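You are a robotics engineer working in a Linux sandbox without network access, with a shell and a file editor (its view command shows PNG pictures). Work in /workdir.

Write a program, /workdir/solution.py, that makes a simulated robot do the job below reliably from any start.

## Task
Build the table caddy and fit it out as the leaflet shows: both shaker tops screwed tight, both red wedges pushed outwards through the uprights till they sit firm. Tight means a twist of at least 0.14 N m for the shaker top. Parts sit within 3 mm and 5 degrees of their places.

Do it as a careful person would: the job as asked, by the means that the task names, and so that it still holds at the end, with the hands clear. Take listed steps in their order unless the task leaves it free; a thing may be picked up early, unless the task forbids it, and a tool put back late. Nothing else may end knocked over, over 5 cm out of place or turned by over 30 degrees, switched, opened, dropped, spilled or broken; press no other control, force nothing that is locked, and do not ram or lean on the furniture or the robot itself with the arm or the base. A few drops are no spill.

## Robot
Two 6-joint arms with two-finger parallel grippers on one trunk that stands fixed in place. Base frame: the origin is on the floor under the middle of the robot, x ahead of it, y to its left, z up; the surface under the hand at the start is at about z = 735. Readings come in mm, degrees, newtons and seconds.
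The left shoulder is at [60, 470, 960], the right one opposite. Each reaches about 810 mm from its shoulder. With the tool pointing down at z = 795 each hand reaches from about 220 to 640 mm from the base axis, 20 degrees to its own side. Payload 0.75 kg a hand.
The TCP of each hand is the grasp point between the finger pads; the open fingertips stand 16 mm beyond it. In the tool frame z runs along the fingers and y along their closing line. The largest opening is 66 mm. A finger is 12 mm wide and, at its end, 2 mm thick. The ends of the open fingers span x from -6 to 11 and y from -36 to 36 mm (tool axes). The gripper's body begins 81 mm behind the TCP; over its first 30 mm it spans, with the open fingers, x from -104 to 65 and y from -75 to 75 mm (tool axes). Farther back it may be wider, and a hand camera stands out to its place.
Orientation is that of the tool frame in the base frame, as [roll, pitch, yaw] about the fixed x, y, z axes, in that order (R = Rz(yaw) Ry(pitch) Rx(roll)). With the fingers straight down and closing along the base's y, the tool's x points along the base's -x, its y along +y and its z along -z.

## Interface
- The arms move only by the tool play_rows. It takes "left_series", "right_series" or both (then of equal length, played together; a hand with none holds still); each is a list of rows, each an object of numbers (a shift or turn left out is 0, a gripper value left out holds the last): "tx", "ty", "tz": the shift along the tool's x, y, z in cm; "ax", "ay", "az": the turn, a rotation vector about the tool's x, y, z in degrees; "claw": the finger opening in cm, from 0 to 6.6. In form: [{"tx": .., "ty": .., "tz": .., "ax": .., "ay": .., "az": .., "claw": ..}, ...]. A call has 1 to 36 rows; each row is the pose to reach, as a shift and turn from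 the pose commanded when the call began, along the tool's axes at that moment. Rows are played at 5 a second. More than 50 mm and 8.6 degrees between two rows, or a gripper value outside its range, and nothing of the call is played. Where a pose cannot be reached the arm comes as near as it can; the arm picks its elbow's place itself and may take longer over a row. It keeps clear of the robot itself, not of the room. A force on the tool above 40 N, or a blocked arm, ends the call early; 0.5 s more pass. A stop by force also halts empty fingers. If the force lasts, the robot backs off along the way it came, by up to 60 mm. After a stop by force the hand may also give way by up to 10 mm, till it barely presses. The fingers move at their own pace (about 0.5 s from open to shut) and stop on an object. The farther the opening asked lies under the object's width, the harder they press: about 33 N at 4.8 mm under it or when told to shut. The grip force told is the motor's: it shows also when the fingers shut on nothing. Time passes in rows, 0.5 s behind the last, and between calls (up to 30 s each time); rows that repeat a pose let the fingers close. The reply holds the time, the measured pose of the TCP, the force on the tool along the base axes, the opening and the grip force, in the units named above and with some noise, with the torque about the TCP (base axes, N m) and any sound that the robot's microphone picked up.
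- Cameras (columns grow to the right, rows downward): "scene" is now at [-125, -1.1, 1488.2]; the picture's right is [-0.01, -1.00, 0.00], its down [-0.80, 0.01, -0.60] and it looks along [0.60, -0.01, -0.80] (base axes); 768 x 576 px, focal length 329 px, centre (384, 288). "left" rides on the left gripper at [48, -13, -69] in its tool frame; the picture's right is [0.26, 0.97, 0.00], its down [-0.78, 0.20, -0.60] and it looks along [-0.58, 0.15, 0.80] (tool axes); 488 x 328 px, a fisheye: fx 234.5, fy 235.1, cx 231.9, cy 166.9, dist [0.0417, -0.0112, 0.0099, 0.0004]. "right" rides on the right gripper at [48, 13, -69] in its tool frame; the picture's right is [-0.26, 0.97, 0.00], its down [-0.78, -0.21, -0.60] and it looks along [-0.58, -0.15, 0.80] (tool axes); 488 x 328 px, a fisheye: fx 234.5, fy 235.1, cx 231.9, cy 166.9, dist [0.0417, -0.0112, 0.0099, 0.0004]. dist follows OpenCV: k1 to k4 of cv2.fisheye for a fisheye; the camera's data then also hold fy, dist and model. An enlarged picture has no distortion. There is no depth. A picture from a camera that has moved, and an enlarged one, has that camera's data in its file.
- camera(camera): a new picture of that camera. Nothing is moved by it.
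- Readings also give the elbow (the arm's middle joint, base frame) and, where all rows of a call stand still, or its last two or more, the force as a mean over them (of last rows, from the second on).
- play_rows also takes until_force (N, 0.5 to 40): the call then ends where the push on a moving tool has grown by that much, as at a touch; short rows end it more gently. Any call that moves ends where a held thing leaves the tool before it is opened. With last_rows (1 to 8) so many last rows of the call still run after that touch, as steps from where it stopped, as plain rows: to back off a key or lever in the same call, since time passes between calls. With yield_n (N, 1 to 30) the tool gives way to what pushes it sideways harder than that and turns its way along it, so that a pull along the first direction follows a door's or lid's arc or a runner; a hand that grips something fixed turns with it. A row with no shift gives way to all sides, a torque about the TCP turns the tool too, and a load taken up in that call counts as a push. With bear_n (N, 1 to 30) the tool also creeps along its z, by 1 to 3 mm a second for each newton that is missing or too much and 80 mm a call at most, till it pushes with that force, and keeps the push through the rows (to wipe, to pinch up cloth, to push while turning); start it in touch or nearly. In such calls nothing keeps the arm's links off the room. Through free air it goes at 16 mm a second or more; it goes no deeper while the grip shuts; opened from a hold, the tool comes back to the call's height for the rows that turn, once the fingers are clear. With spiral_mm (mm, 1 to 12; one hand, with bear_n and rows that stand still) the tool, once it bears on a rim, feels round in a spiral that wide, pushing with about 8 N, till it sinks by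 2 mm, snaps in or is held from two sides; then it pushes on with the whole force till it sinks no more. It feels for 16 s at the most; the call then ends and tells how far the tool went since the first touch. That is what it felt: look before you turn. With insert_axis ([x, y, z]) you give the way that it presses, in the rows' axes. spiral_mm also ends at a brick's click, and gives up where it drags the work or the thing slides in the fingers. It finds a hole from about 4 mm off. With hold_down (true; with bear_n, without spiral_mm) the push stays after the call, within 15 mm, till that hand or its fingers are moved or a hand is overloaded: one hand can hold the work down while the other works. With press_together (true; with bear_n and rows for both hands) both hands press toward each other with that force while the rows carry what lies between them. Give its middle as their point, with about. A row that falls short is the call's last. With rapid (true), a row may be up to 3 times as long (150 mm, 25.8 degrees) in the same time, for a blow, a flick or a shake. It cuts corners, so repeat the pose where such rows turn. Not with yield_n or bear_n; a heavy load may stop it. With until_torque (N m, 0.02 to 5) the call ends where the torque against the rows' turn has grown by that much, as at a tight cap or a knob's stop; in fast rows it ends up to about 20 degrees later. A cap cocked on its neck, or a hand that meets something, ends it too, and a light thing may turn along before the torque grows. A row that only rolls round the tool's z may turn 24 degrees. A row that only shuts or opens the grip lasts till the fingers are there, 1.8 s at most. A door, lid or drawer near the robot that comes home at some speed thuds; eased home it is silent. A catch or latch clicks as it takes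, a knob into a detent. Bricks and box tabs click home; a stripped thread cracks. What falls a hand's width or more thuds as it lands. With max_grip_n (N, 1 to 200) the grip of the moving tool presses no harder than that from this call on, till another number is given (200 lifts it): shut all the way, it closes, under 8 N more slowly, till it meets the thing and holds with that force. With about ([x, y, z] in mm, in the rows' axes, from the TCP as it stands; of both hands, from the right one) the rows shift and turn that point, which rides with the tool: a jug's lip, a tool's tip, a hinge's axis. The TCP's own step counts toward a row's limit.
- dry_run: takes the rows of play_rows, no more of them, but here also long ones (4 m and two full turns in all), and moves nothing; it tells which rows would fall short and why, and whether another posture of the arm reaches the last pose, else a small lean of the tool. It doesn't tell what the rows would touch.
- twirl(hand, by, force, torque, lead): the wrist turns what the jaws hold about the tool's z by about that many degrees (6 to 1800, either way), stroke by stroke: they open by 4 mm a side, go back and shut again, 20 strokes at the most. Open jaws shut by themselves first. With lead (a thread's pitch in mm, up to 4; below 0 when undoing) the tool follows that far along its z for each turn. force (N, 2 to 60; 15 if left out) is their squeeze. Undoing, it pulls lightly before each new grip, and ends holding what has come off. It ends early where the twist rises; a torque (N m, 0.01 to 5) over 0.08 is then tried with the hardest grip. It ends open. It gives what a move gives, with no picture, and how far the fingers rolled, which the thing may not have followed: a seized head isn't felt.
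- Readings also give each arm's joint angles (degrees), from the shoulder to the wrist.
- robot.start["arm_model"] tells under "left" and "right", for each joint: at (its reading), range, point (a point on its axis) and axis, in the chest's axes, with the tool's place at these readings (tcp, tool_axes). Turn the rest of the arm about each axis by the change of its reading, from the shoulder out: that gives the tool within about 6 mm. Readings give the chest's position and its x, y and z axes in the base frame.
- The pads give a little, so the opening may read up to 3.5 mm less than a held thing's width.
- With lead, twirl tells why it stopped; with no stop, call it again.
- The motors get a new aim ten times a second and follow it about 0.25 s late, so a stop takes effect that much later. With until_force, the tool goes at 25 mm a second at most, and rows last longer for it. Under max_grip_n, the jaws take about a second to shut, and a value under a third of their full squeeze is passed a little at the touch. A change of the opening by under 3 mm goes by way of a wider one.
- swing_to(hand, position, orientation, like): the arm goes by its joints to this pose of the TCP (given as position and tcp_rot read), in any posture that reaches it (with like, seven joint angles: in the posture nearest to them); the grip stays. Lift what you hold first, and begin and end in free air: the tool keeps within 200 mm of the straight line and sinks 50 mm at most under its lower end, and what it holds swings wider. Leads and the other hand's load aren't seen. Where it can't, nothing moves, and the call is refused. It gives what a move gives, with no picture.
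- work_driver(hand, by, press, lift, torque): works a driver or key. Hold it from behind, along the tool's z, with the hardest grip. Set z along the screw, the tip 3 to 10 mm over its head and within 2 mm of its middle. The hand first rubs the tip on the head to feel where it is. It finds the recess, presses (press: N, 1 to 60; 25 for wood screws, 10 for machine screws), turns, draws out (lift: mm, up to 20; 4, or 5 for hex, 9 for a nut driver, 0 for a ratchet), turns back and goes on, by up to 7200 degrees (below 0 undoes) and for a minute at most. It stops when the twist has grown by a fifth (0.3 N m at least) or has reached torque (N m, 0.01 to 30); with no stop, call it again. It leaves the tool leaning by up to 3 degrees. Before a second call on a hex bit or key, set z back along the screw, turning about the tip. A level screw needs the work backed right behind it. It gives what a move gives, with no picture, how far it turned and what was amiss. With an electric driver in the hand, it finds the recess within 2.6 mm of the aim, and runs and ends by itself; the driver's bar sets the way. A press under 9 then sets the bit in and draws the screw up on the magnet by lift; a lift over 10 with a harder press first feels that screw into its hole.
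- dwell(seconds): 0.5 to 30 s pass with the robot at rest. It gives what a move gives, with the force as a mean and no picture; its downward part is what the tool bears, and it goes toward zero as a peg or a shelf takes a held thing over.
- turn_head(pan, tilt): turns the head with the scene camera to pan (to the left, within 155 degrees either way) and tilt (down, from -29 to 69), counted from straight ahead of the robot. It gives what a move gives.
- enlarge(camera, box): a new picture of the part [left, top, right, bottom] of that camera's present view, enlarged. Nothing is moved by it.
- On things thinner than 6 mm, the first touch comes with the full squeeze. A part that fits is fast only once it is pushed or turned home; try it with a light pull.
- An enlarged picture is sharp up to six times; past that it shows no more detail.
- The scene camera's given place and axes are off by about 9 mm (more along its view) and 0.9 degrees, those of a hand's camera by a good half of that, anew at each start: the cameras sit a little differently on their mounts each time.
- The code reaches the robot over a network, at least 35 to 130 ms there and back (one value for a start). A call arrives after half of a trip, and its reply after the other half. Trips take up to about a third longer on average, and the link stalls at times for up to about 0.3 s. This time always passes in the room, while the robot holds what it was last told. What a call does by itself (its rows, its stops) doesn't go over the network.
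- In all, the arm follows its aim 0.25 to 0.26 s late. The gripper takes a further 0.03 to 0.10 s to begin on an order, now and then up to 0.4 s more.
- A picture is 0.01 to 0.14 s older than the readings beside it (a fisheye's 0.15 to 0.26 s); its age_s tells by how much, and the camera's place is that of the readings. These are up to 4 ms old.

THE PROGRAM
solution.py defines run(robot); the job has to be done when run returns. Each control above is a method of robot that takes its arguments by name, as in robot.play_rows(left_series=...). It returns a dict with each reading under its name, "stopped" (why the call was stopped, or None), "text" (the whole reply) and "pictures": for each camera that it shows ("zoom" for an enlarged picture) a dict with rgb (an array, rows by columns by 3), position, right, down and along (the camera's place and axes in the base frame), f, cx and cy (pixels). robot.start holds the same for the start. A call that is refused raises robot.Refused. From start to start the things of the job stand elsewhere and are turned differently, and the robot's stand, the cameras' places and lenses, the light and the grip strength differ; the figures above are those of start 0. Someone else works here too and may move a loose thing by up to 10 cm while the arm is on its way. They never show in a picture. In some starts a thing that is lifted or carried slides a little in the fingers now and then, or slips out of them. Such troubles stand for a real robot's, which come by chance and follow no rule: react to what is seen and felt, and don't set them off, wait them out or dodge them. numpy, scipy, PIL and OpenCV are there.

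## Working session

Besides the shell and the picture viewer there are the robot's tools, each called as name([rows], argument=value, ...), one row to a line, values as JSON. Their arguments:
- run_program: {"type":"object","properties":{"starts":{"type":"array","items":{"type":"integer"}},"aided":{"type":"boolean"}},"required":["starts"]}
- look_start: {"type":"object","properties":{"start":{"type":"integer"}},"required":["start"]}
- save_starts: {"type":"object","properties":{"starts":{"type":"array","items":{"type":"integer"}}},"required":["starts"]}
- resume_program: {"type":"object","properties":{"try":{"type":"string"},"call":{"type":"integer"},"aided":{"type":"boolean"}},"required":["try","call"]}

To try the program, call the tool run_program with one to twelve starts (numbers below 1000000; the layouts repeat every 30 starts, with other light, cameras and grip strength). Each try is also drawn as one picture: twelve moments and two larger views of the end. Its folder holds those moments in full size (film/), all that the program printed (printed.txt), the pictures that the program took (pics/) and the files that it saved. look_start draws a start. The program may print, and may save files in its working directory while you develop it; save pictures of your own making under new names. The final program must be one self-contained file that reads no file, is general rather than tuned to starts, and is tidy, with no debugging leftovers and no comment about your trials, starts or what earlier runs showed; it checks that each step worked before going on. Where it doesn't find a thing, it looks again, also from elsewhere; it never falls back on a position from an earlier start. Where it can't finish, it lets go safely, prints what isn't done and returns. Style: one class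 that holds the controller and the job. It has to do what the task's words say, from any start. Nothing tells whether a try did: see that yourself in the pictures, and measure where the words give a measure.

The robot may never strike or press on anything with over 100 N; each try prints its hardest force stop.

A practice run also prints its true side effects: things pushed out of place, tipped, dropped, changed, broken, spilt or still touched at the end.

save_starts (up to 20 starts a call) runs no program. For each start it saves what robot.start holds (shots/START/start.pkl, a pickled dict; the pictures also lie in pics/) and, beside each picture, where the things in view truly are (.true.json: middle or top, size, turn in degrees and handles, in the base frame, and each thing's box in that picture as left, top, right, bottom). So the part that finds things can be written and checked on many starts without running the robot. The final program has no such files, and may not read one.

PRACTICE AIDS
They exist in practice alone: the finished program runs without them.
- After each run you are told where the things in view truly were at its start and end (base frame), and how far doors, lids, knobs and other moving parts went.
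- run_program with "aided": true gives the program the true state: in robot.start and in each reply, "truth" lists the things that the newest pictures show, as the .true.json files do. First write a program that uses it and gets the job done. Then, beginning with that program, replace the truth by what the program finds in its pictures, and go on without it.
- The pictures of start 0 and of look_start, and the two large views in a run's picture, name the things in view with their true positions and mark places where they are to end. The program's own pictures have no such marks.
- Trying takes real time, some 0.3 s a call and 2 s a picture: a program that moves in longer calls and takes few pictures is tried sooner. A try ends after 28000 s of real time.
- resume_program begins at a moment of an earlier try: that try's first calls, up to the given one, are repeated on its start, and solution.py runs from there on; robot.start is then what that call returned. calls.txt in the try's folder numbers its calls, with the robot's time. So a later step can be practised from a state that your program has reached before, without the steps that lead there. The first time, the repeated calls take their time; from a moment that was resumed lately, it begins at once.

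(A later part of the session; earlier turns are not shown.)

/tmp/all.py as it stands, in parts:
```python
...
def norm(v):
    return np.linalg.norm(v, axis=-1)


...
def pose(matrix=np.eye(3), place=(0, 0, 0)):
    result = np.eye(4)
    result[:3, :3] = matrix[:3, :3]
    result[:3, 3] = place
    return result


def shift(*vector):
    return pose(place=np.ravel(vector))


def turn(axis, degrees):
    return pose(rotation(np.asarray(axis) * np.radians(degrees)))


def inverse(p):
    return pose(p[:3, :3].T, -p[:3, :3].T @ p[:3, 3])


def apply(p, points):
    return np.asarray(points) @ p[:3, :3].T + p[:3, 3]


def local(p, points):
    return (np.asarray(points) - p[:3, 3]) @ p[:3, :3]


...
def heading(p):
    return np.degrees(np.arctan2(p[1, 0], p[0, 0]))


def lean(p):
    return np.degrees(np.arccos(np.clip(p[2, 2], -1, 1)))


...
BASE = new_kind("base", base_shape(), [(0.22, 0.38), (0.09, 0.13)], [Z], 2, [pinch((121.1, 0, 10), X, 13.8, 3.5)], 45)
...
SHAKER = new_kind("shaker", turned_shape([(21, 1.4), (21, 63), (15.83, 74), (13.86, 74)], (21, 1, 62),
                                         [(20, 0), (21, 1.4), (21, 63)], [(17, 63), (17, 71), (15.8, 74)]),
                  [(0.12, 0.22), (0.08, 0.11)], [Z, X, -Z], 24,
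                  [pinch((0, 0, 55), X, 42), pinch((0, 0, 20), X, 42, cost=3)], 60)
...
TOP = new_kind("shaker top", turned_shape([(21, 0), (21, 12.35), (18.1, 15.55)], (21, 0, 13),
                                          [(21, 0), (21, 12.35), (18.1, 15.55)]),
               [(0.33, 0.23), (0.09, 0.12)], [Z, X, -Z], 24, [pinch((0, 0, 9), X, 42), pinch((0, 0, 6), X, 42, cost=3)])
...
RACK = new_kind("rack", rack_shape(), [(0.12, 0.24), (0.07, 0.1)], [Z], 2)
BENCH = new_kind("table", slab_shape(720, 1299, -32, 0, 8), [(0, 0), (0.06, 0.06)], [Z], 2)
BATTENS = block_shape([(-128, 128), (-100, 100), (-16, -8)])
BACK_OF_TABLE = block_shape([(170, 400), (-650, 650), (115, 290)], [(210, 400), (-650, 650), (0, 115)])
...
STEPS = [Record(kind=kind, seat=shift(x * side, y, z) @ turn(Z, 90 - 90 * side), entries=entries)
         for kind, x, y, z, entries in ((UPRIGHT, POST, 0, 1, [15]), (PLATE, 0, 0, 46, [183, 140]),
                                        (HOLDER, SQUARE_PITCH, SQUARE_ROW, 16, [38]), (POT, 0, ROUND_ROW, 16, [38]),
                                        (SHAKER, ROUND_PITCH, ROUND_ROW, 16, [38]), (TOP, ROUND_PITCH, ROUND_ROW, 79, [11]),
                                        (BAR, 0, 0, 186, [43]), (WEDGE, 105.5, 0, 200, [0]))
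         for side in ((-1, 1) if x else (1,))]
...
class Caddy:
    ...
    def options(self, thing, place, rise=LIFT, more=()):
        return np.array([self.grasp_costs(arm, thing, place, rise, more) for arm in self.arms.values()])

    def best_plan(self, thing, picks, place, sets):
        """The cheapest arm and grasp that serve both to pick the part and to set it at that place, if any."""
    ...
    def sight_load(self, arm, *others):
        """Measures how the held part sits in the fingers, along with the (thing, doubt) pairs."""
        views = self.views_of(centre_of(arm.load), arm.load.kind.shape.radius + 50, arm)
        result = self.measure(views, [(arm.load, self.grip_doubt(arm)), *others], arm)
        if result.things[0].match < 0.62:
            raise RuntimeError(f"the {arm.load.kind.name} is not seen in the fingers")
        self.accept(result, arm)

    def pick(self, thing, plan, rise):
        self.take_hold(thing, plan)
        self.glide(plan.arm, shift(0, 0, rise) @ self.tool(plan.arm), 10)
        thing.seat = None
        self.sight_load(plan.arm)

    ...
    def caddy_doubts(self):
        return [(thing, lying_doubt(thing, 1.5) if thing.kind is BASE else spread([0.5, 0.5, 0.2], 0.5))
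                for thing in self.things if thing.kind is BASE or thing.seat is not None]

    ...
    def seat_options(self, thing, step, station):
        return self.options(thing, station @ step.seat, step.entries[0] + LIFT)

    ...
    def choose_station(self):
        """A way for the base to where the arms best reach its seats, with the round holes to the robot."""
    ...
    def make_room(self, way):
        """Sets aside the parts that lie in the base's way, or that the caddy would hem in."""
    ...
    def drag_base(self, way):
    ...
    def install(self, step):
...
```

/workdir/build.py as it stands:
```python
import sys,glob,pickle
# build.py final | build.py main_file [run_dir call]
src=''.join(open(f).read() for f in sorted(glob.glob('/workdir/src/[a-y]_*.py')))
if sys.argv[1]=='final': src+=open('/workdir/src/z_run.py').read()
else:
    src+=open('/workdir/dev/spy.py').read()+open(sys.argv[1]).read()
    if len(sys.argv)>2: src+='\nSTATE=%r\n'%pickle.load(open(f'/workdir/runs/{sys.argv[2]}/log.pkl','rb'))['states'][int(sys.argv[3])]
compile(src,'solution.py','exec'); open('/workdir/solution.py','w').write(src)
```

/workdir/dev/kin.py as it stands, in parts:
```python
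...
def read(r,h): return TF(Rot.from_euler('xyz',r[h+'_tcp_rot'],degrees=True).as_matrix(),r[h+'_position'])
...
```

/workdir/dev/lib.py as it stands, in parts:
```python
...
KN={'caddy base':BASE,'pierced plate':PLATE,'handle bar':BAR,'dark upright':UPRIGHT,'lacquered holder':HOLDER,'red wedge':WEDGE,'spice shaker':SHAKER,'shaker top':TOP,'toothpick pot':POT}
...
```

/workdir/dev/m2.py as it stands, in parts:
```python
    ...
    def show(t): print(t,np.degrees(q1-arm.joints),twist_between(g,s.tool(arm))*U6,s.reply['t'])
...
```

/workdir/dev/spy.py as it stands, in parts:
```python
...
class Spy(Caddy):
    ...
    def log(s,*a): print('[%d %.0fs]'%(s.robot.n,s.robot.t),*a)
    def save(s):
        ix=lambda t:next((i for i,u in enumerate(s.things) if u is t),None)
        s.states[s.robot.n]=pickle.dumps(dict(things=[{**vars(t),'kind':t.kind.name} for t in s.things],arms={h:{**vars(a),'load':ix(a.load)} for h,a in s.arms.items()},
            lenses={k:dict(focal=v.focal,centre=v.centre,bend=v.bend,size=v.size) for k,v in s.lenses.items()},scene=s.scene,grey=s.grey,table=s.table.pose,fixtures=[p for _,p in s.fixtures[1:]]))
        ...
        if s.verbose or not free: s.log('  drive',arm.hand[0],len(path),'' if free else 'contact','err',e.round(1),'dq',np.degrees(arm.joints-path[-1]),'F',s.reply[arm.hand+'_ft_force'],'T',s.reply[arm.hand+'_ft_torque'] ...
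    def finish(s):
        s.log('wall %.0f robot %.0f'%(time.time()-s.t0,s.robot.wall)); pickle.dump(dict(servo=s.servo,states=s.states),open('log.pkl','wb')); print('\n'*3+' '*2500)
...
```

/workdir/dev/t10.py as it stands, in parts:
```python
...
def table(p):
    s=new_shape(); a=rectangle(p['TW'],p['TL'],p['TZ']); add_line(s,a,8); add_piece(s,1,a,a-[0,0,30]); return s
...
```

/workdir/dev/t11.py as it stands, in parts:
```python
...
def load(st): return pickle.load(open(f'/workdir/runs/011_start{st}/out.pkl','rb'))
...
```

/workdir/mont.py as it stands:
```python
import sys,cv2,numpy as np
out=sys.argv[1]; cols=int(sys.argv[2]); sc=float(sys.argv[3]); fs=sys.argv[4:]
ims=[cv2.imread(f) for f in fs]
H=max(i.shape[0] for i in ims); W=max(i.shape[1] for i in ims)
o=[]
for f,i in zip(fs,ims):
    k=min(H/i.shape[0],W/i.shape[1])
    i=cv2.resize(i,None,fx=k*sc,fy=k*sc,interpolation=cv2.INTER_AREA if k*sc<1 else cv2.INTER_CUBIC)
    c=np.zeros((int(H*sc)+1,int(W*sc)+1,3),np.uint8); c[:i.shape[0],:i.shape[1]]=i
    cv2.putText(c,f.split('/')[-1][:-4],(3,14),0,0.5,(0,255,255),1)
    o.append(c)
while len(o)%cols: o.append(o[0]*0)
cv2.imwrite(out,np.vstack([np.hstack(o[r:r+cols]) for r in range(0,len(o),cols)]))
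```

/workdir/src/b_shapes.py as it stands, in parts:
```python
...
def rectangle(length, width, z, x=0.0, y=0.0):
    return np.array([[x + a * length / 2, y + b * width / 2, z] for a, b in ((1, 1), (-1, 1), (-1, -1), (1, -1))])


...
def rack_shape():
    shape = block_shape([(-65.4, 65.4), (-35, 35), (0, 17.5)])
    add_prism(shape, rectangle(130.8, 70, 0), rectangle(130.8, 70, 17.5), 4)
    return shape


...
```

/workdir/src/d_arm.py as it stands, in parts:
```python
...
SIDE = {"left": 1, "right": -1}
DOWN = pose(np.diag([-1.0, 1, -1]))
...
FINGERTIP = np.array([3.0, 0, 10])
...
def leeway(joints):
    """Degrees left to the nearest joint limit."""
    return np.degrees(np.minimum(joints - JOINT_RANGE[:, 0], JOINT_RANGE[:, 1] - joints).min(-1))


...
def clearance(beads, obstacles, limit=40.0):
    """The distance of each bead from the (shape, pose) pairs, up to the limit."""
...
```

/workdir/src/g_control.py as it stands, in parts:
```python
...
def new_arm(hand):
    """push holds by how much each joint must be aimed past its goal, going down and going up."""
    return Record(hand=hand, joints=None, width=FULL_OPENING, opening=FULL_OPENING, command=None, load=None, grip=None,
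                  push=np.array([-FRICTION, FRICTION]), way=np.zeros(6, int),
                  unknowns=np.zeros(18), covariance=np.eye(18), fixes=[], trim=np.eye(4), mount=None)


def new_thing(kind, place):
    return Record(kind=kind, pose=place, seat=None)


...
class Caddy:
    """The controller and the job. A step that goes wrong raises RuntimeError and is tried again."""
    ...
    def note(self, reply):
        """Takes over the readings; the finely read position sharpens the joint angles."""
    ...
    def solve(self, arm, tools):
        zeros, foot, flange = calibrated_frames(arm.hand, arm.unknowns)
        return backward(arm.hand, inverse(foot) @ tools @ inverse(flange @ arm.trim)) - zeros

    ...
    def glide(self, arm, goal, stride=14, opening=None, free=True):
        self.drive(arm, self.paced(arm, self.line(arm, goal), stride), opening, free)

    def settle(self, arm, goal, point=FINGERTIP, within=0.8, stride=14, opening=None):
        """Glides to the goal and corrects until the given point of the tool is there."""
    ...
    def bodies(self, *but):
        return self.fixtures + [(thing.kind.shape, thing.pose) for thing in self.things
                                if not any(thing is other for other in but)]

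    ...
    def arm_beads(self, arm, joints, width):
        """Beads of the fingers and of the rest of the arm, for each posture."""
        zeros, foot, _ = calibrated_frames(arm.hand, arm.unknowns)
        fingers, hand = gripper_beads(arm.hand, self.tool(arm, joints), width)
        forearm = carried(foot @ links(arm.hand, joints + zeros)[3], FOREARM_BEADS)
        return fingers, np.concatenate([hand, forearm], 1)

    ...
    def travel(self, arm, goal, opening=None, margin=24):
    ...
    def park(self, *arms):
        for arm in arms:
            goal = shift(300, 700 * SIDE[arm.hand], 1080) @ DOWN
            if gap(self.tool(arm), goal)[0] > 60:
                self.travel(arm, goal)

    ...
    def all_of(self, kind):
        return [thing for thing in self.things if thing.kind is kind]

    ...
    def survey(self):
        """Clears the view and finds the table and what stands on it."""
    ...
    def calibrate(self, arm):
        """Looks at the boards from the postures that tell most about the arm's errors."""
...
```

```bash
cd /workdir && python3 - <<'E'
p='dev/spy.py'; s=open(p).read()
s=s.replace("    def finish(s):",'''    def truths(s):
        T=s.robot.camera(camera='scene').get('truth') or []
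        for t in T:
            if t['name']=='caddy base': s.tb=shift(*t['centre'][:2],t['foot_top_z'][0])@turn(Z,t['yaw']-180*(np.sin(np.radians(t['yaw']))>0))
        if T: s.log('TRUTH base',s.tb[:3,3],round(heading(s.tb)),*['| %s %s z%s y%d t%s'%(t['name'].split()[-1],local(s.tb,t['centre'])[:2].round(1),t['foot_top_z'][0]-735,(t['yaw']-heading(s.tb)+180)%360-180,t['tilt']) for t in T if t['name']!='caddy base' and norm(local(s.tb,t['centre'])[:2])<140])
    def finish(s):''')
open(p,'w').write(s)
E
cat > dev/m3.py <<'E'
def main(s):
    s.survey(); s.base,=s.all_of(BASE)
    for arm in s.arms.values(): s.calibrate(arm); s.park(arm)
    way=s.choose_station(); s.log('station',way[-1][:3,3],heading(way[-1]))
    s.make_room(way); s.drag_base(way); s.reserved=s.reserved[len(way):]
    for st in STEPS[:8]: s.install(st); s.truths()
E
python3 build.py dev/m3.py
```

```text
(no output)
```

run_program(starts=[0,7,9], aided=true)

```text
start 0: the program ran to its end; ended at 643 s after 401 calls; force stops 0; side effects: none; picture: runs/014_start0/film.png
truly, at the start (base frame, mm): caddy base middle [587.0, -60.0, 743.0], turned -90.0 degrees; pierced plate middle [565.0, 250.0, 755.0], turned -90.0 degrees; handle bar middle [423.0, -51.0, 742.0], turned -91.0 degrees; dark upright middle [620.0, -260.0, 852.0], turned -90.0 degrees; red wedge middle [525.0, -382.0, 743.0], turned 33.0 degrees; lacquered holder middle [406.0, 280.0, 794.0], turned 86.0 degrees; spice shaker middle [628.0, -562.0, 772.0], turned -108.0 degrees; dark upright middle [620.0, -340.0, 852.0], turned -90.0 degrees; red wedge middle [406.0, -504.0, 743.0], turned -125.0 degrees; lacquered holder middle [399.0, 405.0, 794.0], turned 159.0 degrees; spice shaker middle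 [445.0, -294.0, 772.0], turned 180.0 degrees; toothpick pot middle [428.0, -437.0, 766.0], turned 24.0 degrees; shaker top middle [526.0, -270.0, 743.0], turned 98.0 degrees; shaker top middle [369.0, -270.0, 743.0], turned -23.0 degrees
truly, at the end (base frame, mm): caddy base middle [408.0, -29.0, 743.0], turned -90.0 degrees; pierced plate middle [408.0, -29.0, 785.0], turned -90.0 degrees; handle bar middle [516.0, -539.0, 742.0], turned 48.0 degrees; dark upright middle [408.0, 79.0, 850.0], turned -90.0 degrees; red wedge middle [525.0, -382.0, 743.0], turned 33.0 degrees; lacquered holder middle [465.0, -75.0, 810.0], turned 0.0 degrees; spice shaker middle [353.0, -94.0, 788.0], turned -150.0 degrees; dark upright middle [409.0, -137.0, 850.0], turned 90.0 degrees; red wedge middle [406.0, -504.0, 743.0], turned -125.0 degrees; lacquered holder middle [465.0, 16.0, 810.0], turned 90.0 degrees; spice shaker middle [352.0, 37.0, 788.0], turned -15.0 degrees; toothpick pot middle [353.0, -29.0, 782.0], turned -26.0 degrees; shaker top middle [526.0, -270.0, 743.0], turned 98.0 degrees; shaker top middle [369.0, -270.0, 743.0], turned -23.0 degrees

start 7: the program ran to its end; ended at 618 s after 395 calls; force stops 0; side effects: none; picture: runs/014_start7/film.png
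truly, at the start (base frame, mm): caddy base middle [481.0, 50.0, 743.0], turned -18.0 degrees; pierced plate middle [515.0, 350.0, 755.0], turned -90.0 degrees; handle bar middle [272.0, 33.0, 742.0], turned 88.0 degrees; dark upright middle [570.0, -160.0, 852.0], turned -90.0 degrees; red wedge middle [276.0, -250.0, 743.0], turned -110.0 degrees; lacquered holder middle [338.0, 280.0, 794.0], turned -117.0 degrees; spice shaker middle [553.0, -357.0, 772.0], turned -28.0 degrees; dark upright middle [570.0, -240.0, 852.0], turned -90.0 degrees; red wedge middle [667.0, -132.0, 743.0], turned -141.0 degrees; lacquered holder middle [335.0, 495.0, 794.0], turned 110.0 degrees; spice shaker middle [421.0, -235.0, 772.0], turned 14.0 degrees; toothpick pot middle [427.0, -298.0, 766.0], turned 33.0 degrees; shaker top middle [661.0, -395.0, 743.0], turned -10.0 degrees; shaker top middle [416.0, -390.0, 743.0], turned -16.0 degrees
truly, at the end (base frame, mm): caddy base middle [358.0, -43.0, 743.0], turned -90.0 degrees; pierced plate middle [359.0, -43.0, 785.0], turned -90.0 degrees; handle bar middle [457.0, -496.0, 742.0], turned 13.0 degrees; dark upright middle [359.0, 65.0, 850.0], turned -90.0 degrees; red wedge middle [276.0, -250.0, 743.0], turned -110.0 degrees; lacquered holder middle [417.0, -90.0, 810.0], turned -90.0 degrees; spice shaker middle [304.0, 24.0, 788.0], turned 121.0 degrees; dark upright middle [359.0, -151.0, 850.0], turned -90.0 degrees; red wedge middle [667.0, -132.0, 743.0], turned -141.0 degrees; lacquered holder middle [418.0, 4.0, 810.0], turned -180.0 degrees; spice shaker middle [304.0, -108.0, 788.0], turned -128.0 degrees; toothpick pot middle [303.0, -42.0, 782.0], turned 107.0 degrees; shaker top middle [416.0, -390.0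, 743.0], turned -16.0 degrees

start 9: the program ran to its end; ended at 8 s after 11 calls; force stops 0; side effects: none; picture: runs/014_start9/film.png
truly, at the start (base frame, mm): caddy base middle [522.0, -65.0, 743.0], turned 87.0 degrees; pierced plate middle [515.0, 250.0, 755.0], turned -90.0 degrees; handle bar middle [323.0, -82.0, 742.0], turned -77.0 degrees; dark upright middle [570.0, -260.0, 852.0], turned -90.0 degrees; red wedge middle [664.0, -374.0, 743.0], turned 111.0 degrees; lacquered holder middle [348.0, 237.0, 794.0], turned 153.0 degrees; spice shaker middle [499.0, -239.0, 772.0], turned 165.0 degrees; dark upright middle [570.0, -340.0, 852.0], turned -90.0 degrees; red wedge middle [399.0, -273.0, 743.0], turned 113.0 degrees; lacquered holder middle [343.0, 397.0, 794.0], turned 44.0 degrees; spice shaker middle [548.0, -487.0, 772.0], turned 100.0 degrees; toothpick pot middle [302.0, -391.0, 766.0], turned 167.0 degrees; shaker top middle [377.0, -357.0, 743.0], turned -106.0 degrees; shaker top middle [330.0, -524.0, 743.0], turned 79.0 degrees; leaflet middle [767.0, 51.0, 868.0], turned -88.0 degrees
truly, at the end (base frame, mm): caddy base middle [522.0, -65.0, 743.0], turned 87.0 degrees; pierced plate middle [515.0, 250.0, 755.0], turned -90.0 degrees; handle bar middle [323.0, -82.0, 742.0], turned -77.0 degrees; dark upright middle [570.0, -260.0, 852.0], turned -90.0 degrees; red wedge middle [664.0, -374.0, 743.0], turned 111.0 degrees; lacquered holder middle [348.0, 237.0, 794.0], turned 153.0 degrees; spice shaker middle [499.0, -239.0, 772.0], turned 165.0 degrees; dark upright middle [570.0, -340.0, 852.0], turned -90.0 degrees; red wedge middle [399.0, -273.0, 743.0], turned 113.0 degrees; lacquered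 holder middle [343.0, 397.0, 794.0], turned 44.0 degrees; spice shaker middle [548.0, -487.0, 772.0], turned 100.0 degrees; toothpick pot middle [302.0, -391.0, 766.0], turned 167.0 degrees; shaker top middle [377.0, -357.0, 743.0], turned -106.0 degrees; shaker top middle [330.0, -524.0, 743.0], turned 79.0 degrees
```

```bash
cd /workdir
grep -v '^ *$' runs/014_start9/printed.txt | cut -c1-160 | head; grep -E 'TRUTH|>> (inst|set_as|drag)|!!|wall' runs/014_start7/printed.txt | cut -c1-330; awk '/>> install/{n++} n==3' runs/014_start7/printed.txt | sed 's/dq \[[^]]*\]//' | tr -s ' ' | cut -c1-250
```

```text
[0 0s] >> survey
[10 6s] measure ['s'] m0.56 n144 s0.9 0.1s  | rack m0.56 n144 [ 0.2  0.3  0.   0.1  0.  -0. ]
[10 6s] measure ['s'] m0.56 n144 s1.1 0.0s  | rack m0.56 n144 [-0.9  0.4  0.  -0.   0.   1.4]
[11 6s] measure ['s'] m0.25 n95 s1.5 0.2s  | rack m0.25 n95 [-1.   1.5  0.  -0.  -0.   1.8]
[11 6s] detect rack None
Traceback (most recent call last):
  File "solution.py", line 1765, in run
    main(s)
    ~~~~^^^
  File "solution.py", line 1769, in main
[71 143s] >> set_aside handle bar
[91 174s] >> drag_base
[140 262s] >> install upright
[174 305s] TRUTH base [358. -43. 735.] -90 | upright [-108.    1.] z1.0 y0 t0
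[174 305s] >> install upright
[204 343s] TRUTH base [358. -43. 735.] -90 | upright [-108.    1.] z1.0 y0 t0 | upright [108.   1.] z1.0 y0 t0
[204 343s] >> install pierced plate
[241 397s] TRUTH base [358. -43. 735.] -90 | plate [0. 1.] z46.0 y0 t0 | upright [-108.    1.] z1.0 y0 t0 | upright [108.   1.] z1.0 y0 t0
[241 397s] >> install holder
[270 436s] TRUTH base [358. -43. 735.] -90 | plate [0. 1.] z46.0 y0 t0 | upright [-108.    1.] z1.0 y0 t0 | upright [108.   1.] z1.0 y0 t0 | holder [-47.  60.] z16.0 y-90 t0
[270 436s] >> install holder
[302 478s] TRUTH base [358. -43. 735.] -90 | plate [0. 1.] z46.0 y0 t0 | upright [-108.    1.] z1.0 y0 t0 | holder [47. 59.] z16.0 y0 t0 | upright [108.   1.] z1.0 y0 t0 | holder [-47.  60.] z16.0 y-90 t0
[302 478s] >> install toothpick pot
[333 523s] TRUTH base [358. -43. 735.] -90 | plate [0. 1.] z46.0 y0 t0 | upright [-108.    1.] z1.0 y0 t0 | holder [47. 59.] z16.0 y0 t0 | upright [108.   1.] z1.0 y0 t0 | holder [-47.  60.] z16.0 y-90 t0 | pot [ -1. -55.] z16.0 y-163 t0
[333 523s] >> install shaker
[364 566s] TRUTH base [358. -43. 735.] -90 | plate [0. 1.] z46.0 y0 t0 | upright [-108.    1.] z1.0 y0 t0 | holder [47. 59.] z16.0 y0 t0 | shaker [-67. -54.] z16.0 y-149 t0 | upright [108.   1.] z1.0 y0 t0 | holder [-47.  60.] z16.0 y-90 t0 | pot [ -1. -55.] z16.0 y-163 t0
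[364 566s] >> install shaker
[395 617s] TRUTH base [358. -43. 735.] -90 | plate [0. 1.] z46.0 y0 t0 | upright [-108.    1.] z1.0 y0 t0 | holder [47. 59.] z16.0 y0 t0 | shaker [-67. -54.] z16.0 y-149 t0 | upright [108.   1.] z1.0 y0 t0 | holder [-47.  60.] z16.0 y-90 t0 | shaker [ 65. -54.] z16.0 y-38 t0 | pot [ -1. -55.] z16.0 y-163 t0
[395 617s] wall 417 robot 379
[204 343s] >> install pierced plate
[204 343s] >> pick pierced plate
[208 355s] measure ['s', 'l'] m0.90 n964 s1.5 0.3s tool [-0.4 0.2 0.5 -0.1 0. -0. ] | pierced plate m0.90 n964 [ 0. 0. -0.1 0.1 0. 0. ]
[211 360s] drive l 6 contact err [-0.7 0.5 1.1 -0.1 -0. -0.1] F [-4.4, 1.1, 2.3] T [0.09, -0.12, 0.16] w 45.5
[215 364s] measure ['s', 'l'] m0.91 n673 s0.9 0.2s tool [ 0.1 -0.4 0.1 -0. 0. 0. ] | pierced plate m0.91 n673 [ 1. -0.4 -0.2 -0. -0.3 -0.3]
[215 364s] >> lower left base
[218 371s] measure ['s', 'l'] m0.95 n806 s1.6 0.3s tool [ 0.1 -0.5 0.1 0. 0. 0. ] | pierced plate m0.94 n524 [ 0.3 -0.5 0.1 -0. -0.1 0.1] | upright m0.98 n93 [ 0.1 0.1 -0. 0. 0. -0. ] | upright m0.93 n110 [ 0. 0.2 -0.1 0.2 0.3 0.1] | base m0.99 n78 [
[222 375s] measure ['s', 'l'] m0.95 n878 s1.2 0.3s tool [ 0.1 -0.2 0.1 0. 0. 0. ] | pierced plate m0.93 n527 [ 0.2 -0.2 0.1 0. -0.1 -0. ] | upright m1.00 n73 [-0.3 0.1 -0. 0.1 -0.3 0.1] | upright m0.99 n91 [ 0.1 0. -0. -0.1 -0.3 0.2] | base m0.98 n18
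[224 378s] drive l 6 contact err [-0.6 0.1 1.5 0.1 0.1 -0.1] F [-2.8, 3.6, -0.9] T [0.1, 0.08, 0.08] w 26.5
[231 385s] measure ['s', 'l'] m0.93 n852 s2.4 0.4s tool [-0.3 0.4 0.6 0. 0. 0. ] | pierced plate m0.94 n495 [-0.3 0.5 0.5 0.1 -0.1 0. ] | upright m0.92 n54 [ 0.1 -0.1 -0.4 -0.2 0.6 0.1] | upright m0.89 n109 [ 0.2 -0.2 -0. -0.1 -0. -0.1] | base m0.95 
[233 389s] drive l 6 contact err [0.2 0.6 0.4 0. 0. 0.1] F [-0.6, 2.2, 0.8] T [0.1, 0.03, 0.07] w 26.5
[234 393s] drive l 17 contact err [ 0.9 -0.1 2.8 0.1 0. -0. ] F [-0.3, -0.4, 1.9] T [0.28, 0.07, 0.3] w 26.5
[236 393s] measure ['s', 'l'] m0.94 n805 s1.2 0.3s tool [-0.2 0.3 -0.2 -0. 0. 0. ] | pierced plate m0.94 n456 [-0.3 0.3 -0.1 -0. 0.1 -0. ] | upright m0.86 n70 [ 0. -0. 0. 0. 0. -0.4] | upright m0.96 n166 [-0.1 -0.2 0. -0. 0.1 0.1] | base m1.00 n112 [
[236 393s] >> release left
[240 397s] measure ['s', 'l'] m0.92 n644 s0.4 0.3s tool [-0.1 -0.1 -0.1 -0. -0. 0. ] | pierced plate m0.92 n644 [-0.1 0. -0.1 -0.1 -0.1 -0. ]
[241 397s] TRUTH base [358. -43. 735.] -90 | plate [0. 1.] z46.0 y0 t0 | upright [-108. 1.] z1.0 y0 t0 | upright [108. 1.] z1.0 y0 t0
```

View /workdir/runs/014_start7/film.png

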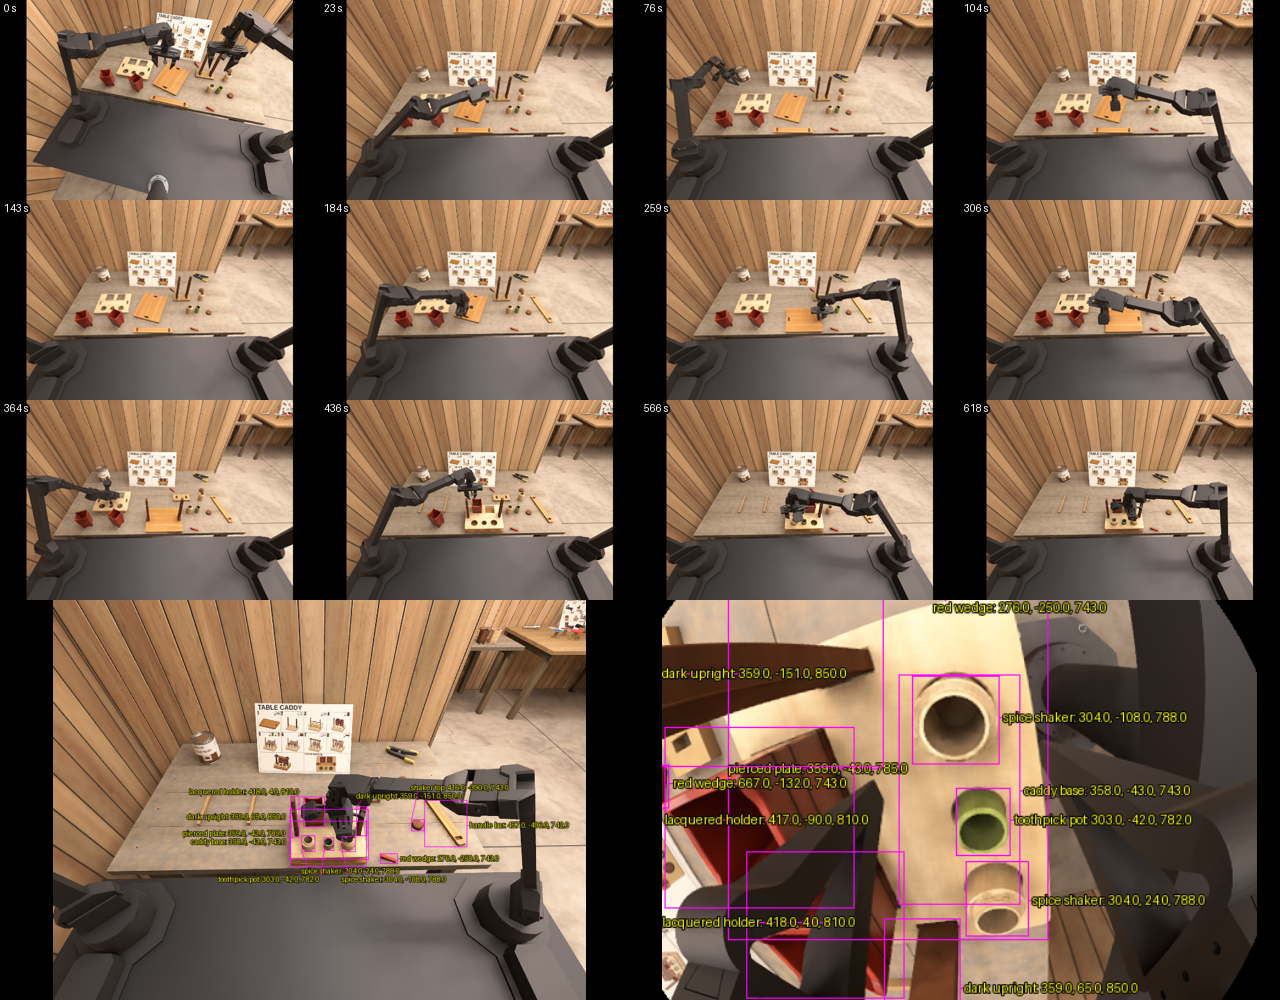

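```bash
cd /workdir && cat > show.sh <<'E'
#!/bin/bash
# show.sh run from to [width]
awk -v a=$2 -v b=$3 '/^\[[0-9]+ /{n=substr($1,2)+0} n>=a&&n<=b' runs/$1/printed.txt | grep -v '^ *$' | sed 's/dq \[[^]]*\]//; s/-0\. /0 /g; s/\. / /g; s/\[ */[/g; s/ *\]/]/g; s/ [0-9.]*s tool/ T/; s/ [0-9]*s\]/]/'"; s/', '//g; s/'//g" | tr -s ' ' | cut -c1-${4:-170}
E
chmod +x show.sh; ./show.sh 014_start7 91 140; ./show.sh 014_start7 242 270; python3 mont.py pics/m.png 2 0.8 runs/014_start9/dbg/0010.jpg runs/014_start9/dbg/0011.jpg
```

```text
[91] measure [sr] m0.96 n470 s1.1 T [0.2 0 -0.4 0.1 0.1 0] | handle bar m0.97 n386 [-0.1 0.1 0.1 0 0 0]
[91] >> drag_base
[95] measure [sl] m0.96 n454 s1.3 T [0.3 0.1 0.4 0 0.1 0] | base m0.97 n431 [0 0 0 0 -0.1 0]
[101] drive l 6 contact err [-1.1 1.9 -1 0.4 0.3 -0.1] F [-2.8, 4.5, 2.3] T [-0.05, -0.03, -0.03] w 20.5
[103] drive l 16 contact err [1.3 1.2 0.3 0 -0.3 0.9] F [-4.0, 4.9, -1.0] T [-0.19, -0.14, 0.16] w 13.5
[103] >> release left
[106] measure [s] m0.94 n312 s1.9 0.1s | base m0.94 n312 [3.8 1.2 -0.1 0 0.2 1.1]
[109] measure [sl] m0.96 n504 s1.7 T [0 0.5 0.5 0 0 0.1] | base m0.96 n504 [0.1 0 -0.1 0 0.1 0]
[112] drive l 6 contact err [1.7 -0.7 1.3 -0.3 -0.1 0] F [1.4, -1.2, 1.7] T [0.13, 0.12, -0.02] w 20.5
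[114] drive l 2 contact err [2.9 2.2 0.1 0 -0.1 1.8] F [-0.2, 1.7, 7.1] T [0.24, 0.06, 0.15] w 13.5
[114] >> release left
[117] measure [s] m0.97 n277 s0.6 0.1s | base m0.97 n277 [0.4 -0.8 0 0 0.1 0.2]
[120] measure [sl] m0.97 n529 s1.3 T [0.4 0 0.4 0 0.1 0] | base m0.96 n451 [0.1 0 0 0 0 0]
[124] drive l 6 contact err [0.1 -0.8 1.4 0.1 0 0.1] F [1.2, 0.0, 1.7] T [0.1, 0.11, -0.01] w 20.5
[126] drive l 2 contact err [3 1.5 0 -0.1 -0.1 1.7] F [5.5, -5.5, -2.8] T [0.24, 0.1, 0.12] w 13.5
[126] >> release left
[129] measure [s] m0.96 n299 s0.9 0.1s | base m0.96 n299 [0.5 -0.4 -0.1 0 0.1 0.2]
[133] measure [sr] m0.97 n483 s2.2 T [-0.2 0.1 0.9 0.1 0.1 0] | base m0.96 n450 [0.1 -0.1 -0.1 0.1 0 0.1]
[135] drive r 6 contact err [0.2 -0.7 0.3 -0.3 0 0.1] F [0.0, 0.3, 1.9] T [-0.13, 0.15, -0.02] w 21.0
[137] drive r 5 contact err [3.4 -1.9 0.4 0.1 -0.1 0] F [6.3, 3.6, -3.6] T [-0.12, 0.04, -0.02] w 13.5
[137] >> release right
[140] measure [s] m0.95 n311 s1.3 0.1s | base m0.95 n311 [-0.4 -0.6 -0.1 0 0.1 0.1]
[140] >> install upright
[140] >> pick upright
[244] measure [sl] m0.92 n591 s2.3 T [0.5 -0.2 0 -0.2 0.1 0.1] | holder m0.91 n517 [-0.2 -0.1 0.2 0 0.1 0]
[246] drive l 6 contact err [0.5 -0.3 -0.1 0 -0.1 0] F [0.9, 0.2, 2.7] T [0.0, 0.17, -0.02] w 22.5
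[250] measure [sl] m0.94 n490 s1.0 T [-0.1 -0.1 0.2 0.1 0 0] | holder m0.93 n418 [-0.2 -0.2 -0.1 0 0 0.3]
[250] >> lower left base
[253] measure [sl] m0.92 n1359 s3.0 T [0 0 1 0.1 0 -0.1] | holder m0.94 n352 [-0.1 0 0.8 0.1 -0.1 -0.5] | upright m0.89 n195 [0.4 0.1 -0.2 0 -0.2 -0.1] | upright m0.94 n8
[256] measure [sl] m0.92 n1364 s1.5 T [-0.4 -0.4 -0.2 0 0 0] | holder m0.95 n351 [-0.3 -0.6 -0.3 -0.1 0 0] | upright m0.92 n186 [0 0.1 -0.1 0 0 0] | upright m0.95 n60 [-0
[262] drive l 6 contact err [0.5 -1.1 1.5 0 0 -0.2] F [0.5, -1.3, 1.5] T [0.12, 0.18, -0.02] w 5.0
[263] drive l 7 contact err [1.3 0.4 3.1 -0.4 -0.1 0.1] F [1.1, 0.1, 5.6] T [0.21, 0.23, -0.05] w 5.0
[265] measure [sl] m0.90 n1360 s1.2 T [0.1 0.3 -0.1 0.1 0 0.1] | holder m0.91 n308 [0.3 0.5 -0.4 0.2 0 -0.1] | upright m0.92 n178 [0 -0.1 0 0 0 0] | upright m0.96 n32 [-0
[265] >> release left
[269] measure [sl] m0.94 n560 s2.6 T [0.1 0.2 0.5 -0.1 0.2 -0.1] | holder m0.93 n411 [-1.3 0.1 0.8 0 0.5 0.1]
[270] TRUTH base [358 -43 735.] -90 | plate [0 1.] z46.0 y0 t0 | upright [-108 1.] z1.0 y0 t0 | upright [108 1.] z1.0 y0 t0 | holder [-47 60.] z16.0 y-90 t0
[270] >> install holder
[270] >> pick holder
```

View /workdir/pics/m.png

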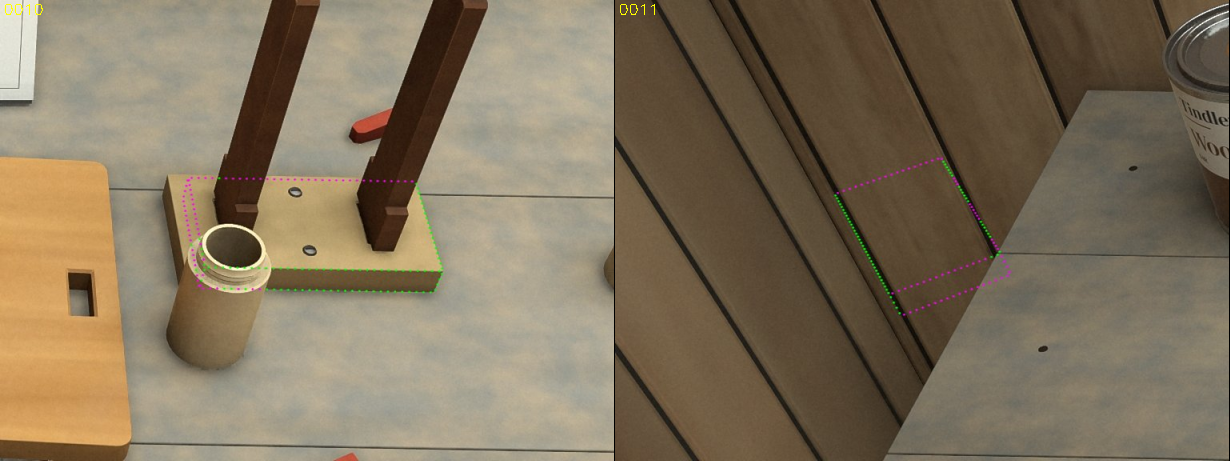

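```bash
cd /workdir && python3 - <<'E'
p='src/b_shapes.py'; s=open(p).read()
s=s.replace("(-65.4, 65.4), (-35, 35), (0, 17.5)","(-70, 70), (-35, 35), (0, 18)").replace("rectangle(130.8, 70, 0), rectangle(130.8, 70, 17.5)","rectangle(139.8, 69.8, 0), rectangle(139.8, 69.8, 17.8)")
open(p,'w').write(s)
p='dev/spy.py'; s=open(p).read()
s=s.replace("    def truths(s):","    def truths(s,only=''):").replace("if t['name']!='caddy base' and","if t['name']!='caddy base' and only in t['name'] and")
s=s.replace("    def finish(s):","        s.log('SEEN',*['| %s %s t%.1f'%(t.kind.name.split()[-1],local(s.base.pose,t.pose[:3,3]).round(1),lean(t.pose)) for t in s.things if t.seat is not None and only in t.kind.name])\n    def finish(s):")
open(p,'w').write(s)
E
cat > dev/m4.py <<'E'
def main(s):
    s.note(s.robot.dwell(seconds=0.5)); s.truths()
    st=STEPS[9]; thing=min(s.all_of(TOP),key=lambda t:t.pose[0,3])
    plan=s.best_plan(thing,s.options(thing,thing.pose),s.base.pose@st.seat,s.seat_options(thing,st,s.base.pose)); arm=plan.arm
    sh=min(s.all_of(SHAKER),key=lambda t:norm(t.pose[:3,3]-plan.place[:3,3]))
    s.pick(thing,plan,30)
    at=lambda h:pose(plan.place,apply(sh.pose,[0,0,63+h]))@inverse(arm.grip)
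    s.travel(arm,at(40)); s.sight_load(arm,*s.caddy_doubts()); s.settle(arm,at(16)); s.sight_load(arm,*s.caddy_doubts()); s.settle(arm,at(14))
    for h in (8,4,0,-4):
        s.glide(arm,at(h),4,free=False); s.log('h',h,local(sh.pose,thing.pose[:3,3]),np.degrees(arm.joints))
    s.sight_load(arm,*s.caddy_doubts()); s.truths('shaker'); s.save()
    s.note(s.robot.twirl(hand=arm.hand,by=360,force=15,torque=0.2,lead=3)); print(s.reply['text']); s.truths('shaker')
E
python3 build.py dev/m4.py 014_start7 395
```

```text
(no output)
```

resume_program(try="014_start7", call=395, aided=true)

```text
start 7: the program ran to its end; ended at 706 s after 33 calls; force stops 0; side effects: tc top is still touched; tc post is still touched; picture: runs/015_start7/film.png
truly, at the start (base frame, mm): caddy base middle [481.0, 50.0, 743.0], turned -18.0 degrees; pierced plate middle [515.0, 350.0, 755.0], turned -90.0 degrees; handle bar middle [272.0, 33.0, 742.0], turned 88.0 degrees; dark upright middle [570.0, -160.0, 852.0], turned -90.0 degrees; red wedge middle [276.0, -250.0, 743.0], turned -110.0 degrees; lacquered holder middle [338.0, 280.0, 794.0], turned -117.0 degrees; spice shaker middle [553.0, -357.0, 772.0], turned -28.0 degrees; dark upright middle [570.0, -240.0, 852.0], turned -90.0 degrees; red wedge middle [667.0, -132.0, 743.0], turned -141.0 degrees; lacquered holder middle [335.0, 495.0, 794.0], turned 110.0 degrees; spice shaker middle [421.0, -235.0, 772.0], turned 14.0 degrees; toothpick pot middle [427.0, -298.0, 766.0], turned 33.0 degrees; shaker top middle [661.0, -395.0, 743.0], turned -10.0 degrees; shaker top middle [416.0, -390.0, 743.0], turned -16.0 degrees
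truly, at the end (base frame, mm): caddy base middle [359.0, -48.0, 743.0], turned -93.0 degrees; pierced plate middle [358.0, -51.0, 786.0], turned -93.0 degrees; handle bar middle [457.0, -496.0, 742.0], turned 13.0 degrees; dark upright middle [364.0, 53.0, 850.0], turned -93.0 degrees; red wedge middle [276.0, -250.0, 743.0], turned -110.0 degrees; lacquered holder middle [412.0, -100.0, 810.0], turned -93.0 degrees; spice shaker middle [306.0, 17.0, 788.0], turned 118.0 degrees; dark upright middle [353.0, -165.0, 850.0], turned -93.0 degrees; red wedge middle [667.0, -132.0, 743.0], turned -141.0 degrees; lacquered holder middle [418.0, -8.0, 810.0], turned 177.0 degrees; spice shaker middle [299.0, -114.0, 788.0], turned 172.0 degrees; toothpick pot middle [302.0, -48.0, 782.0], turned 101.0 degrees; shaker top middle [661.0, -395.0, 743.0], turned -10.0 degrees; shaker top middle [300.0, -114.0, 829.0], turned -17.0 degrees
```

```bash
cd /workdir; ./show.sh 015_start7 0 99 420 | grep -vE '^(left_|chest|head)' | sed 's/| upright m.*//'
```

```text
[2] TRUTH base [358 -43 735.] -90 | plate [0 1.] z46.0 y0 t0 | upright [-108 1.] z1.0 y0 t0 | holder [47 59.] z16.0 y0 t0 | shaker [-67 -54.] z16.0 y-149 t0 | upright [108 1.] z1.0 y0 t0 | holder [-47 60.] z16.0 y-90 t0 | shaker [65 -54.] z16.0 y-38 t0 | pot [-1 -55.] z16.0 y-163 t0
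[2] SEEN | upright [-108.4 -0.4 1.5] t0.6 | upright [107.9 -0.7 2.6] t0.6 | holder [46.6 57.2 17.9] t0.7 | holder [-46.7 58.6 17.2] t0.1 | plate [-0.4 0.5 46.7] t0.1 | shaker [-67.1 -55.5 17.3] t0.2 | shaker [65.4 -55.8 17.5] t0.4 | pot [-0.8 -56.4 17.3] t0.1
[2] >> pick shaker top
[5] measure [sr] m0.91 n306 s1.8 T [0.4 -0.1 -0.1 0.2 0 0] | shaker top m0.89 n227 [-0.1 0 0.1 0 0 0]
[9] drive r 6 contact err [0.3 0.8 0.5 0.1 -0.2 -0.1] F [1.4, 0.0, 3.4] T [-0.03, 0.17, -0.04] w 60.5
[13] measure [sr] m0.90 n222 s2.0 T [-0.1 0 -0.3 0.2 0.1 0.1] | shaker top m0.89 n171 [-0.1 0.6 -0.5 -0.1 0 0.1]
[16] measure [sr] m0.91 n1453 s5.7 T [-0.3 0 0.1 0.2 -0.1 0] | shaker top m0.91 n153 [-0.2 -0.3 0.5 -0.3 -0.1 0] 
[20] measure [sr] m0.93 n1307 s3.6 T [0.2 -0.2 0.1 -0.1 0 0] | shaker top m0.90 n154 [0.2 -0.1 0.1 0.1 0 0] 
[25] drive r 5 contact err [-0.5 0.6 0.4 0 0.1 -0.1] F [0.2, -0.3, 2.3] T [-0.16, 0.07, -0.02] w 40.2
[25] h 8 [0.49 -0.61 71.36] [59.31 25.64 98.07 -4.68 52.82 -46.3]
[26] drive r 5 contact err [-0.3 0.8 3.9 0.1 -0.1 0.1] F [-1.4, -0.8, 12.9] T [-0.2, 0.42, -0.03] w 40.2
[26] h 4 [0.22 -0.88 70.89] [59.39 25.63 98.2 -4.9 52.52 -46.29]
[27] drive r 5 contact err [0.5 1.1 7.5 0.1 -0.3 0.2] F [-3.1, -3.2, 15.3] T [-0.34, 0.45, -0.05] w 40.2
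[27] h 0 [-0.57 -1.11 70.49] [59.39 25.7 98.18 -5.09 52.35 -46.28]
[28] drive r 6 contact err [1.5 2.6 11.2 0.9 -0.6 0.2] F [-4.3, -5.5, 22.0] T [-0.19, 0.19, -0.01] w 40.2
[28] h -4 [-1.71 -2.84 70.14] [59.28 25.58 98.47 -4.85 51.37 -46.56]
[30] measure [sr] m0.94 n1296 s6.9 T [-0.3 0.1 0 0 0 0] | shaker top m0.91 n152 [-0.4 -0.2 0.6 -1.6 1.2 0] 
[31] TRUTH base [358 -43 735.] -90 | shaker [-67 -54.] z16.0 y-149 t0 | shaker [63 -54.] z16.0 y-37 t1 | top [62 -53.] z86.0 y-180 t1
[31] SEEN | shaker [-67 -55.3 17.4] t0.2 | shaker [63.7 -55.3 17.2] t1.0
 !! 32 twirl the force on the tool changed by as much as was asked; the commanded pose is now the measured one | stopped: the force on the tool changed by as much as was asked; the commanded pose is now the measured one fingers rolled: 104.0 strokes: 3
t: 705.6
right_position: [298.6, -87.6, 850.7]
right_tcp_rot: [-179.0, 4.3, -152.7]
right_ft_force: [1.3, 0.3, 3.5]
right_ft_torque: [-0.23, -0.12, -0.01]
right_gripper_width: 65.8
right_grasp_force: 0.6
right_joint angles: [59.4, 25.5, 0.0, 95.6, -3.8, 55.8, 34.2]
right_elbow: [153.0, -312.2, 1205.1]
stopped: the force on the tool changed by as much as was asked; the commanded pose is now the measured one
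fingers rolled: 104.0
strokes: 3
[33] TRUTH base [359 -48 735.] -93 | shaker [-62.1 -56.3] z16.0 y-149 t0 | shaker [69 -56.5] z16.0 y-95 t1 | top [69 -55.5] z85.0 y76 t1
[33] SEEN | shaker [-67 -55.3 17.4] t0.2 | shaker [63.7 -55.3 17.2] t1.0
[33] wall 73 robot 69
```

```bash
cd /workdir && cat >> dev/lib.py <<'E'
ALLK={k.name:k for k in [*KN.values(),RACK,BENCH]}
def state(run,n,s=None):
    s=s or Caddy(None); S=pickle.load(open(f'/workdir/runs/{run}/log.pkl','rb'))['states']; d=pickle.loads(S[n if n in S else max(k for k in S if k<=n)])
    s.things=[Record(**{**vars(new_thing(None,None)),**t,'kind':ALLK[t['kind']]}) for t in d['things']]
    for h,a in d['arms'].items(): s.arms[h]=Record(**{**vars(new_arm(h)),**a,'load':None if a['load'] is None else s.things[a['load']]})
    s.lenses={k:Record(**v) for k,v in d['lenses'].items()}; s.scene=d['scene']; s.grey=d['grey']; s.table.pose=d['table']; s.fixtures+=list(zip([BACK_OF_TABLE,BATTENS],d['fixtures']))
    s.base,=s.all_of(BASE); return s
E
cat > dev/t18.py <<'E'
exec(open('/workdir/dev/lib.py').read())
c=state('014_start7',395)
for st in STEPS[8:10]:
  for h in SIDE:
    arm=c.arms[h]; print('seat',st.seat[:3,3],h)
    for tilt in (-40,-30,-20,-10,0,10,20,30,40):
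        T=np.array([c.base.pose@shift(st.seat[:3,3]+[0,0,12])@turn(Z,a)@DOWN@turn(Y,tilt)@shift(-FINGERTIP) for a in range(0,360,10)])
        q=c.solve(arm,T); f,r=(clearance(b,c.bodies(),30).min(1) for b in c.arm_beads(arm,q,52))
        print('%4d'%tilt,''.join('.' if l<0 else 'x' if min(x,y+3)<0 else str(min(9,int(x/3))) for l,x,y in zip(leeway(q),r,f)))
E
python3 dev/t18.py; python3 mont.py pics/m.png 2 0.9 $(ls runs/015_start7/film/* | tail -3 | head -2)
```

```text
seat [-66. -56.  79.] left
 -40 xxx.698767899999...........xxxxxxxxx
 -30 xxxx15876544454445.......xxxxxxxxxxx
 -20 xxxxxx3752xxxxxxx1465.xxxxxxxxxxxxxx
 -10 xxxxxxx152xxxxxxx143x.xxxxxxxxxxxx0x
   0 2xxxxxxxx2xxxxxxx31xx.xxxx01xxxx0365
  10 841xxxxxxxxxxxxxxxxxx.xxx2420x013579
  20 6442xxxxxxxxxxxxxxxxx.x0465445678999
  30 .......xxxxxxxxxxxxxx.23222222237999
  40 .........xxxxxxxxxxxx.0xxxxxxxxx29..
seat [-66. -56.  79.] right
 -40 .....9998667999..64xxxxxxxx.........
 -30 .....587654445444567661xxxxx........
 -20 ...xxx3752xxxxxxx14651xxxxxxx.......
 -10 xxxxxxx152xxxxxxx143xxxxxxxxxxxxx..x
   0 2xxxxxxxx2xxxxxxx31xxxxxxx03552xx..x
  10 241xxxxxxxxxxxxxxxxxxxxxx26997531..0
  20 4442xxxxxxx..........xx04899999765.4
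  30 401xxxxxx..............3222222237999
  40 2xxxxxxxx..............xxxxxxxxx2..2
seat [ 66. -56.  79.] left
 -40 2799999878......................xxxx
 -30 4333333333......................0566
 -20 30xxxxxxx........................045
 -10 .0xx................................
   0 ....................................
  10 ..................1x..01............
  20 ...............15433.456799.........
  30 ..............xx1158.9732222........
  40 ..............xxxx12681xxxxx........
seat [ 66. -56.  79.] right
 -40 57899999877898...xxxxxxxxxxxxxxx..33
 -30 43333333334575..xxxxxxxxxxxxxxxx..66
 -20 30xxxxxxx13530xxxxxxxxxxxxxxxxxx..45
 -10 30xxxxxxx031xxxxxxxxxxxxxxxxxxxx..x2
   0 020xxxxxx1xxxxxxxx1352xxxxx00xxxx.xx
  10 xxxxxxxxxxxxxxxxx3797420xxx032xxx.xx
  20 xxxxxxxxxxxxxxx15579987544333441x.xx
  30 xxxxxxxxxxxxxxxx1159997322222224..xx
  40 xxxxxxxxxxxxxxxxxx22681xxxxxxxxx...x
```

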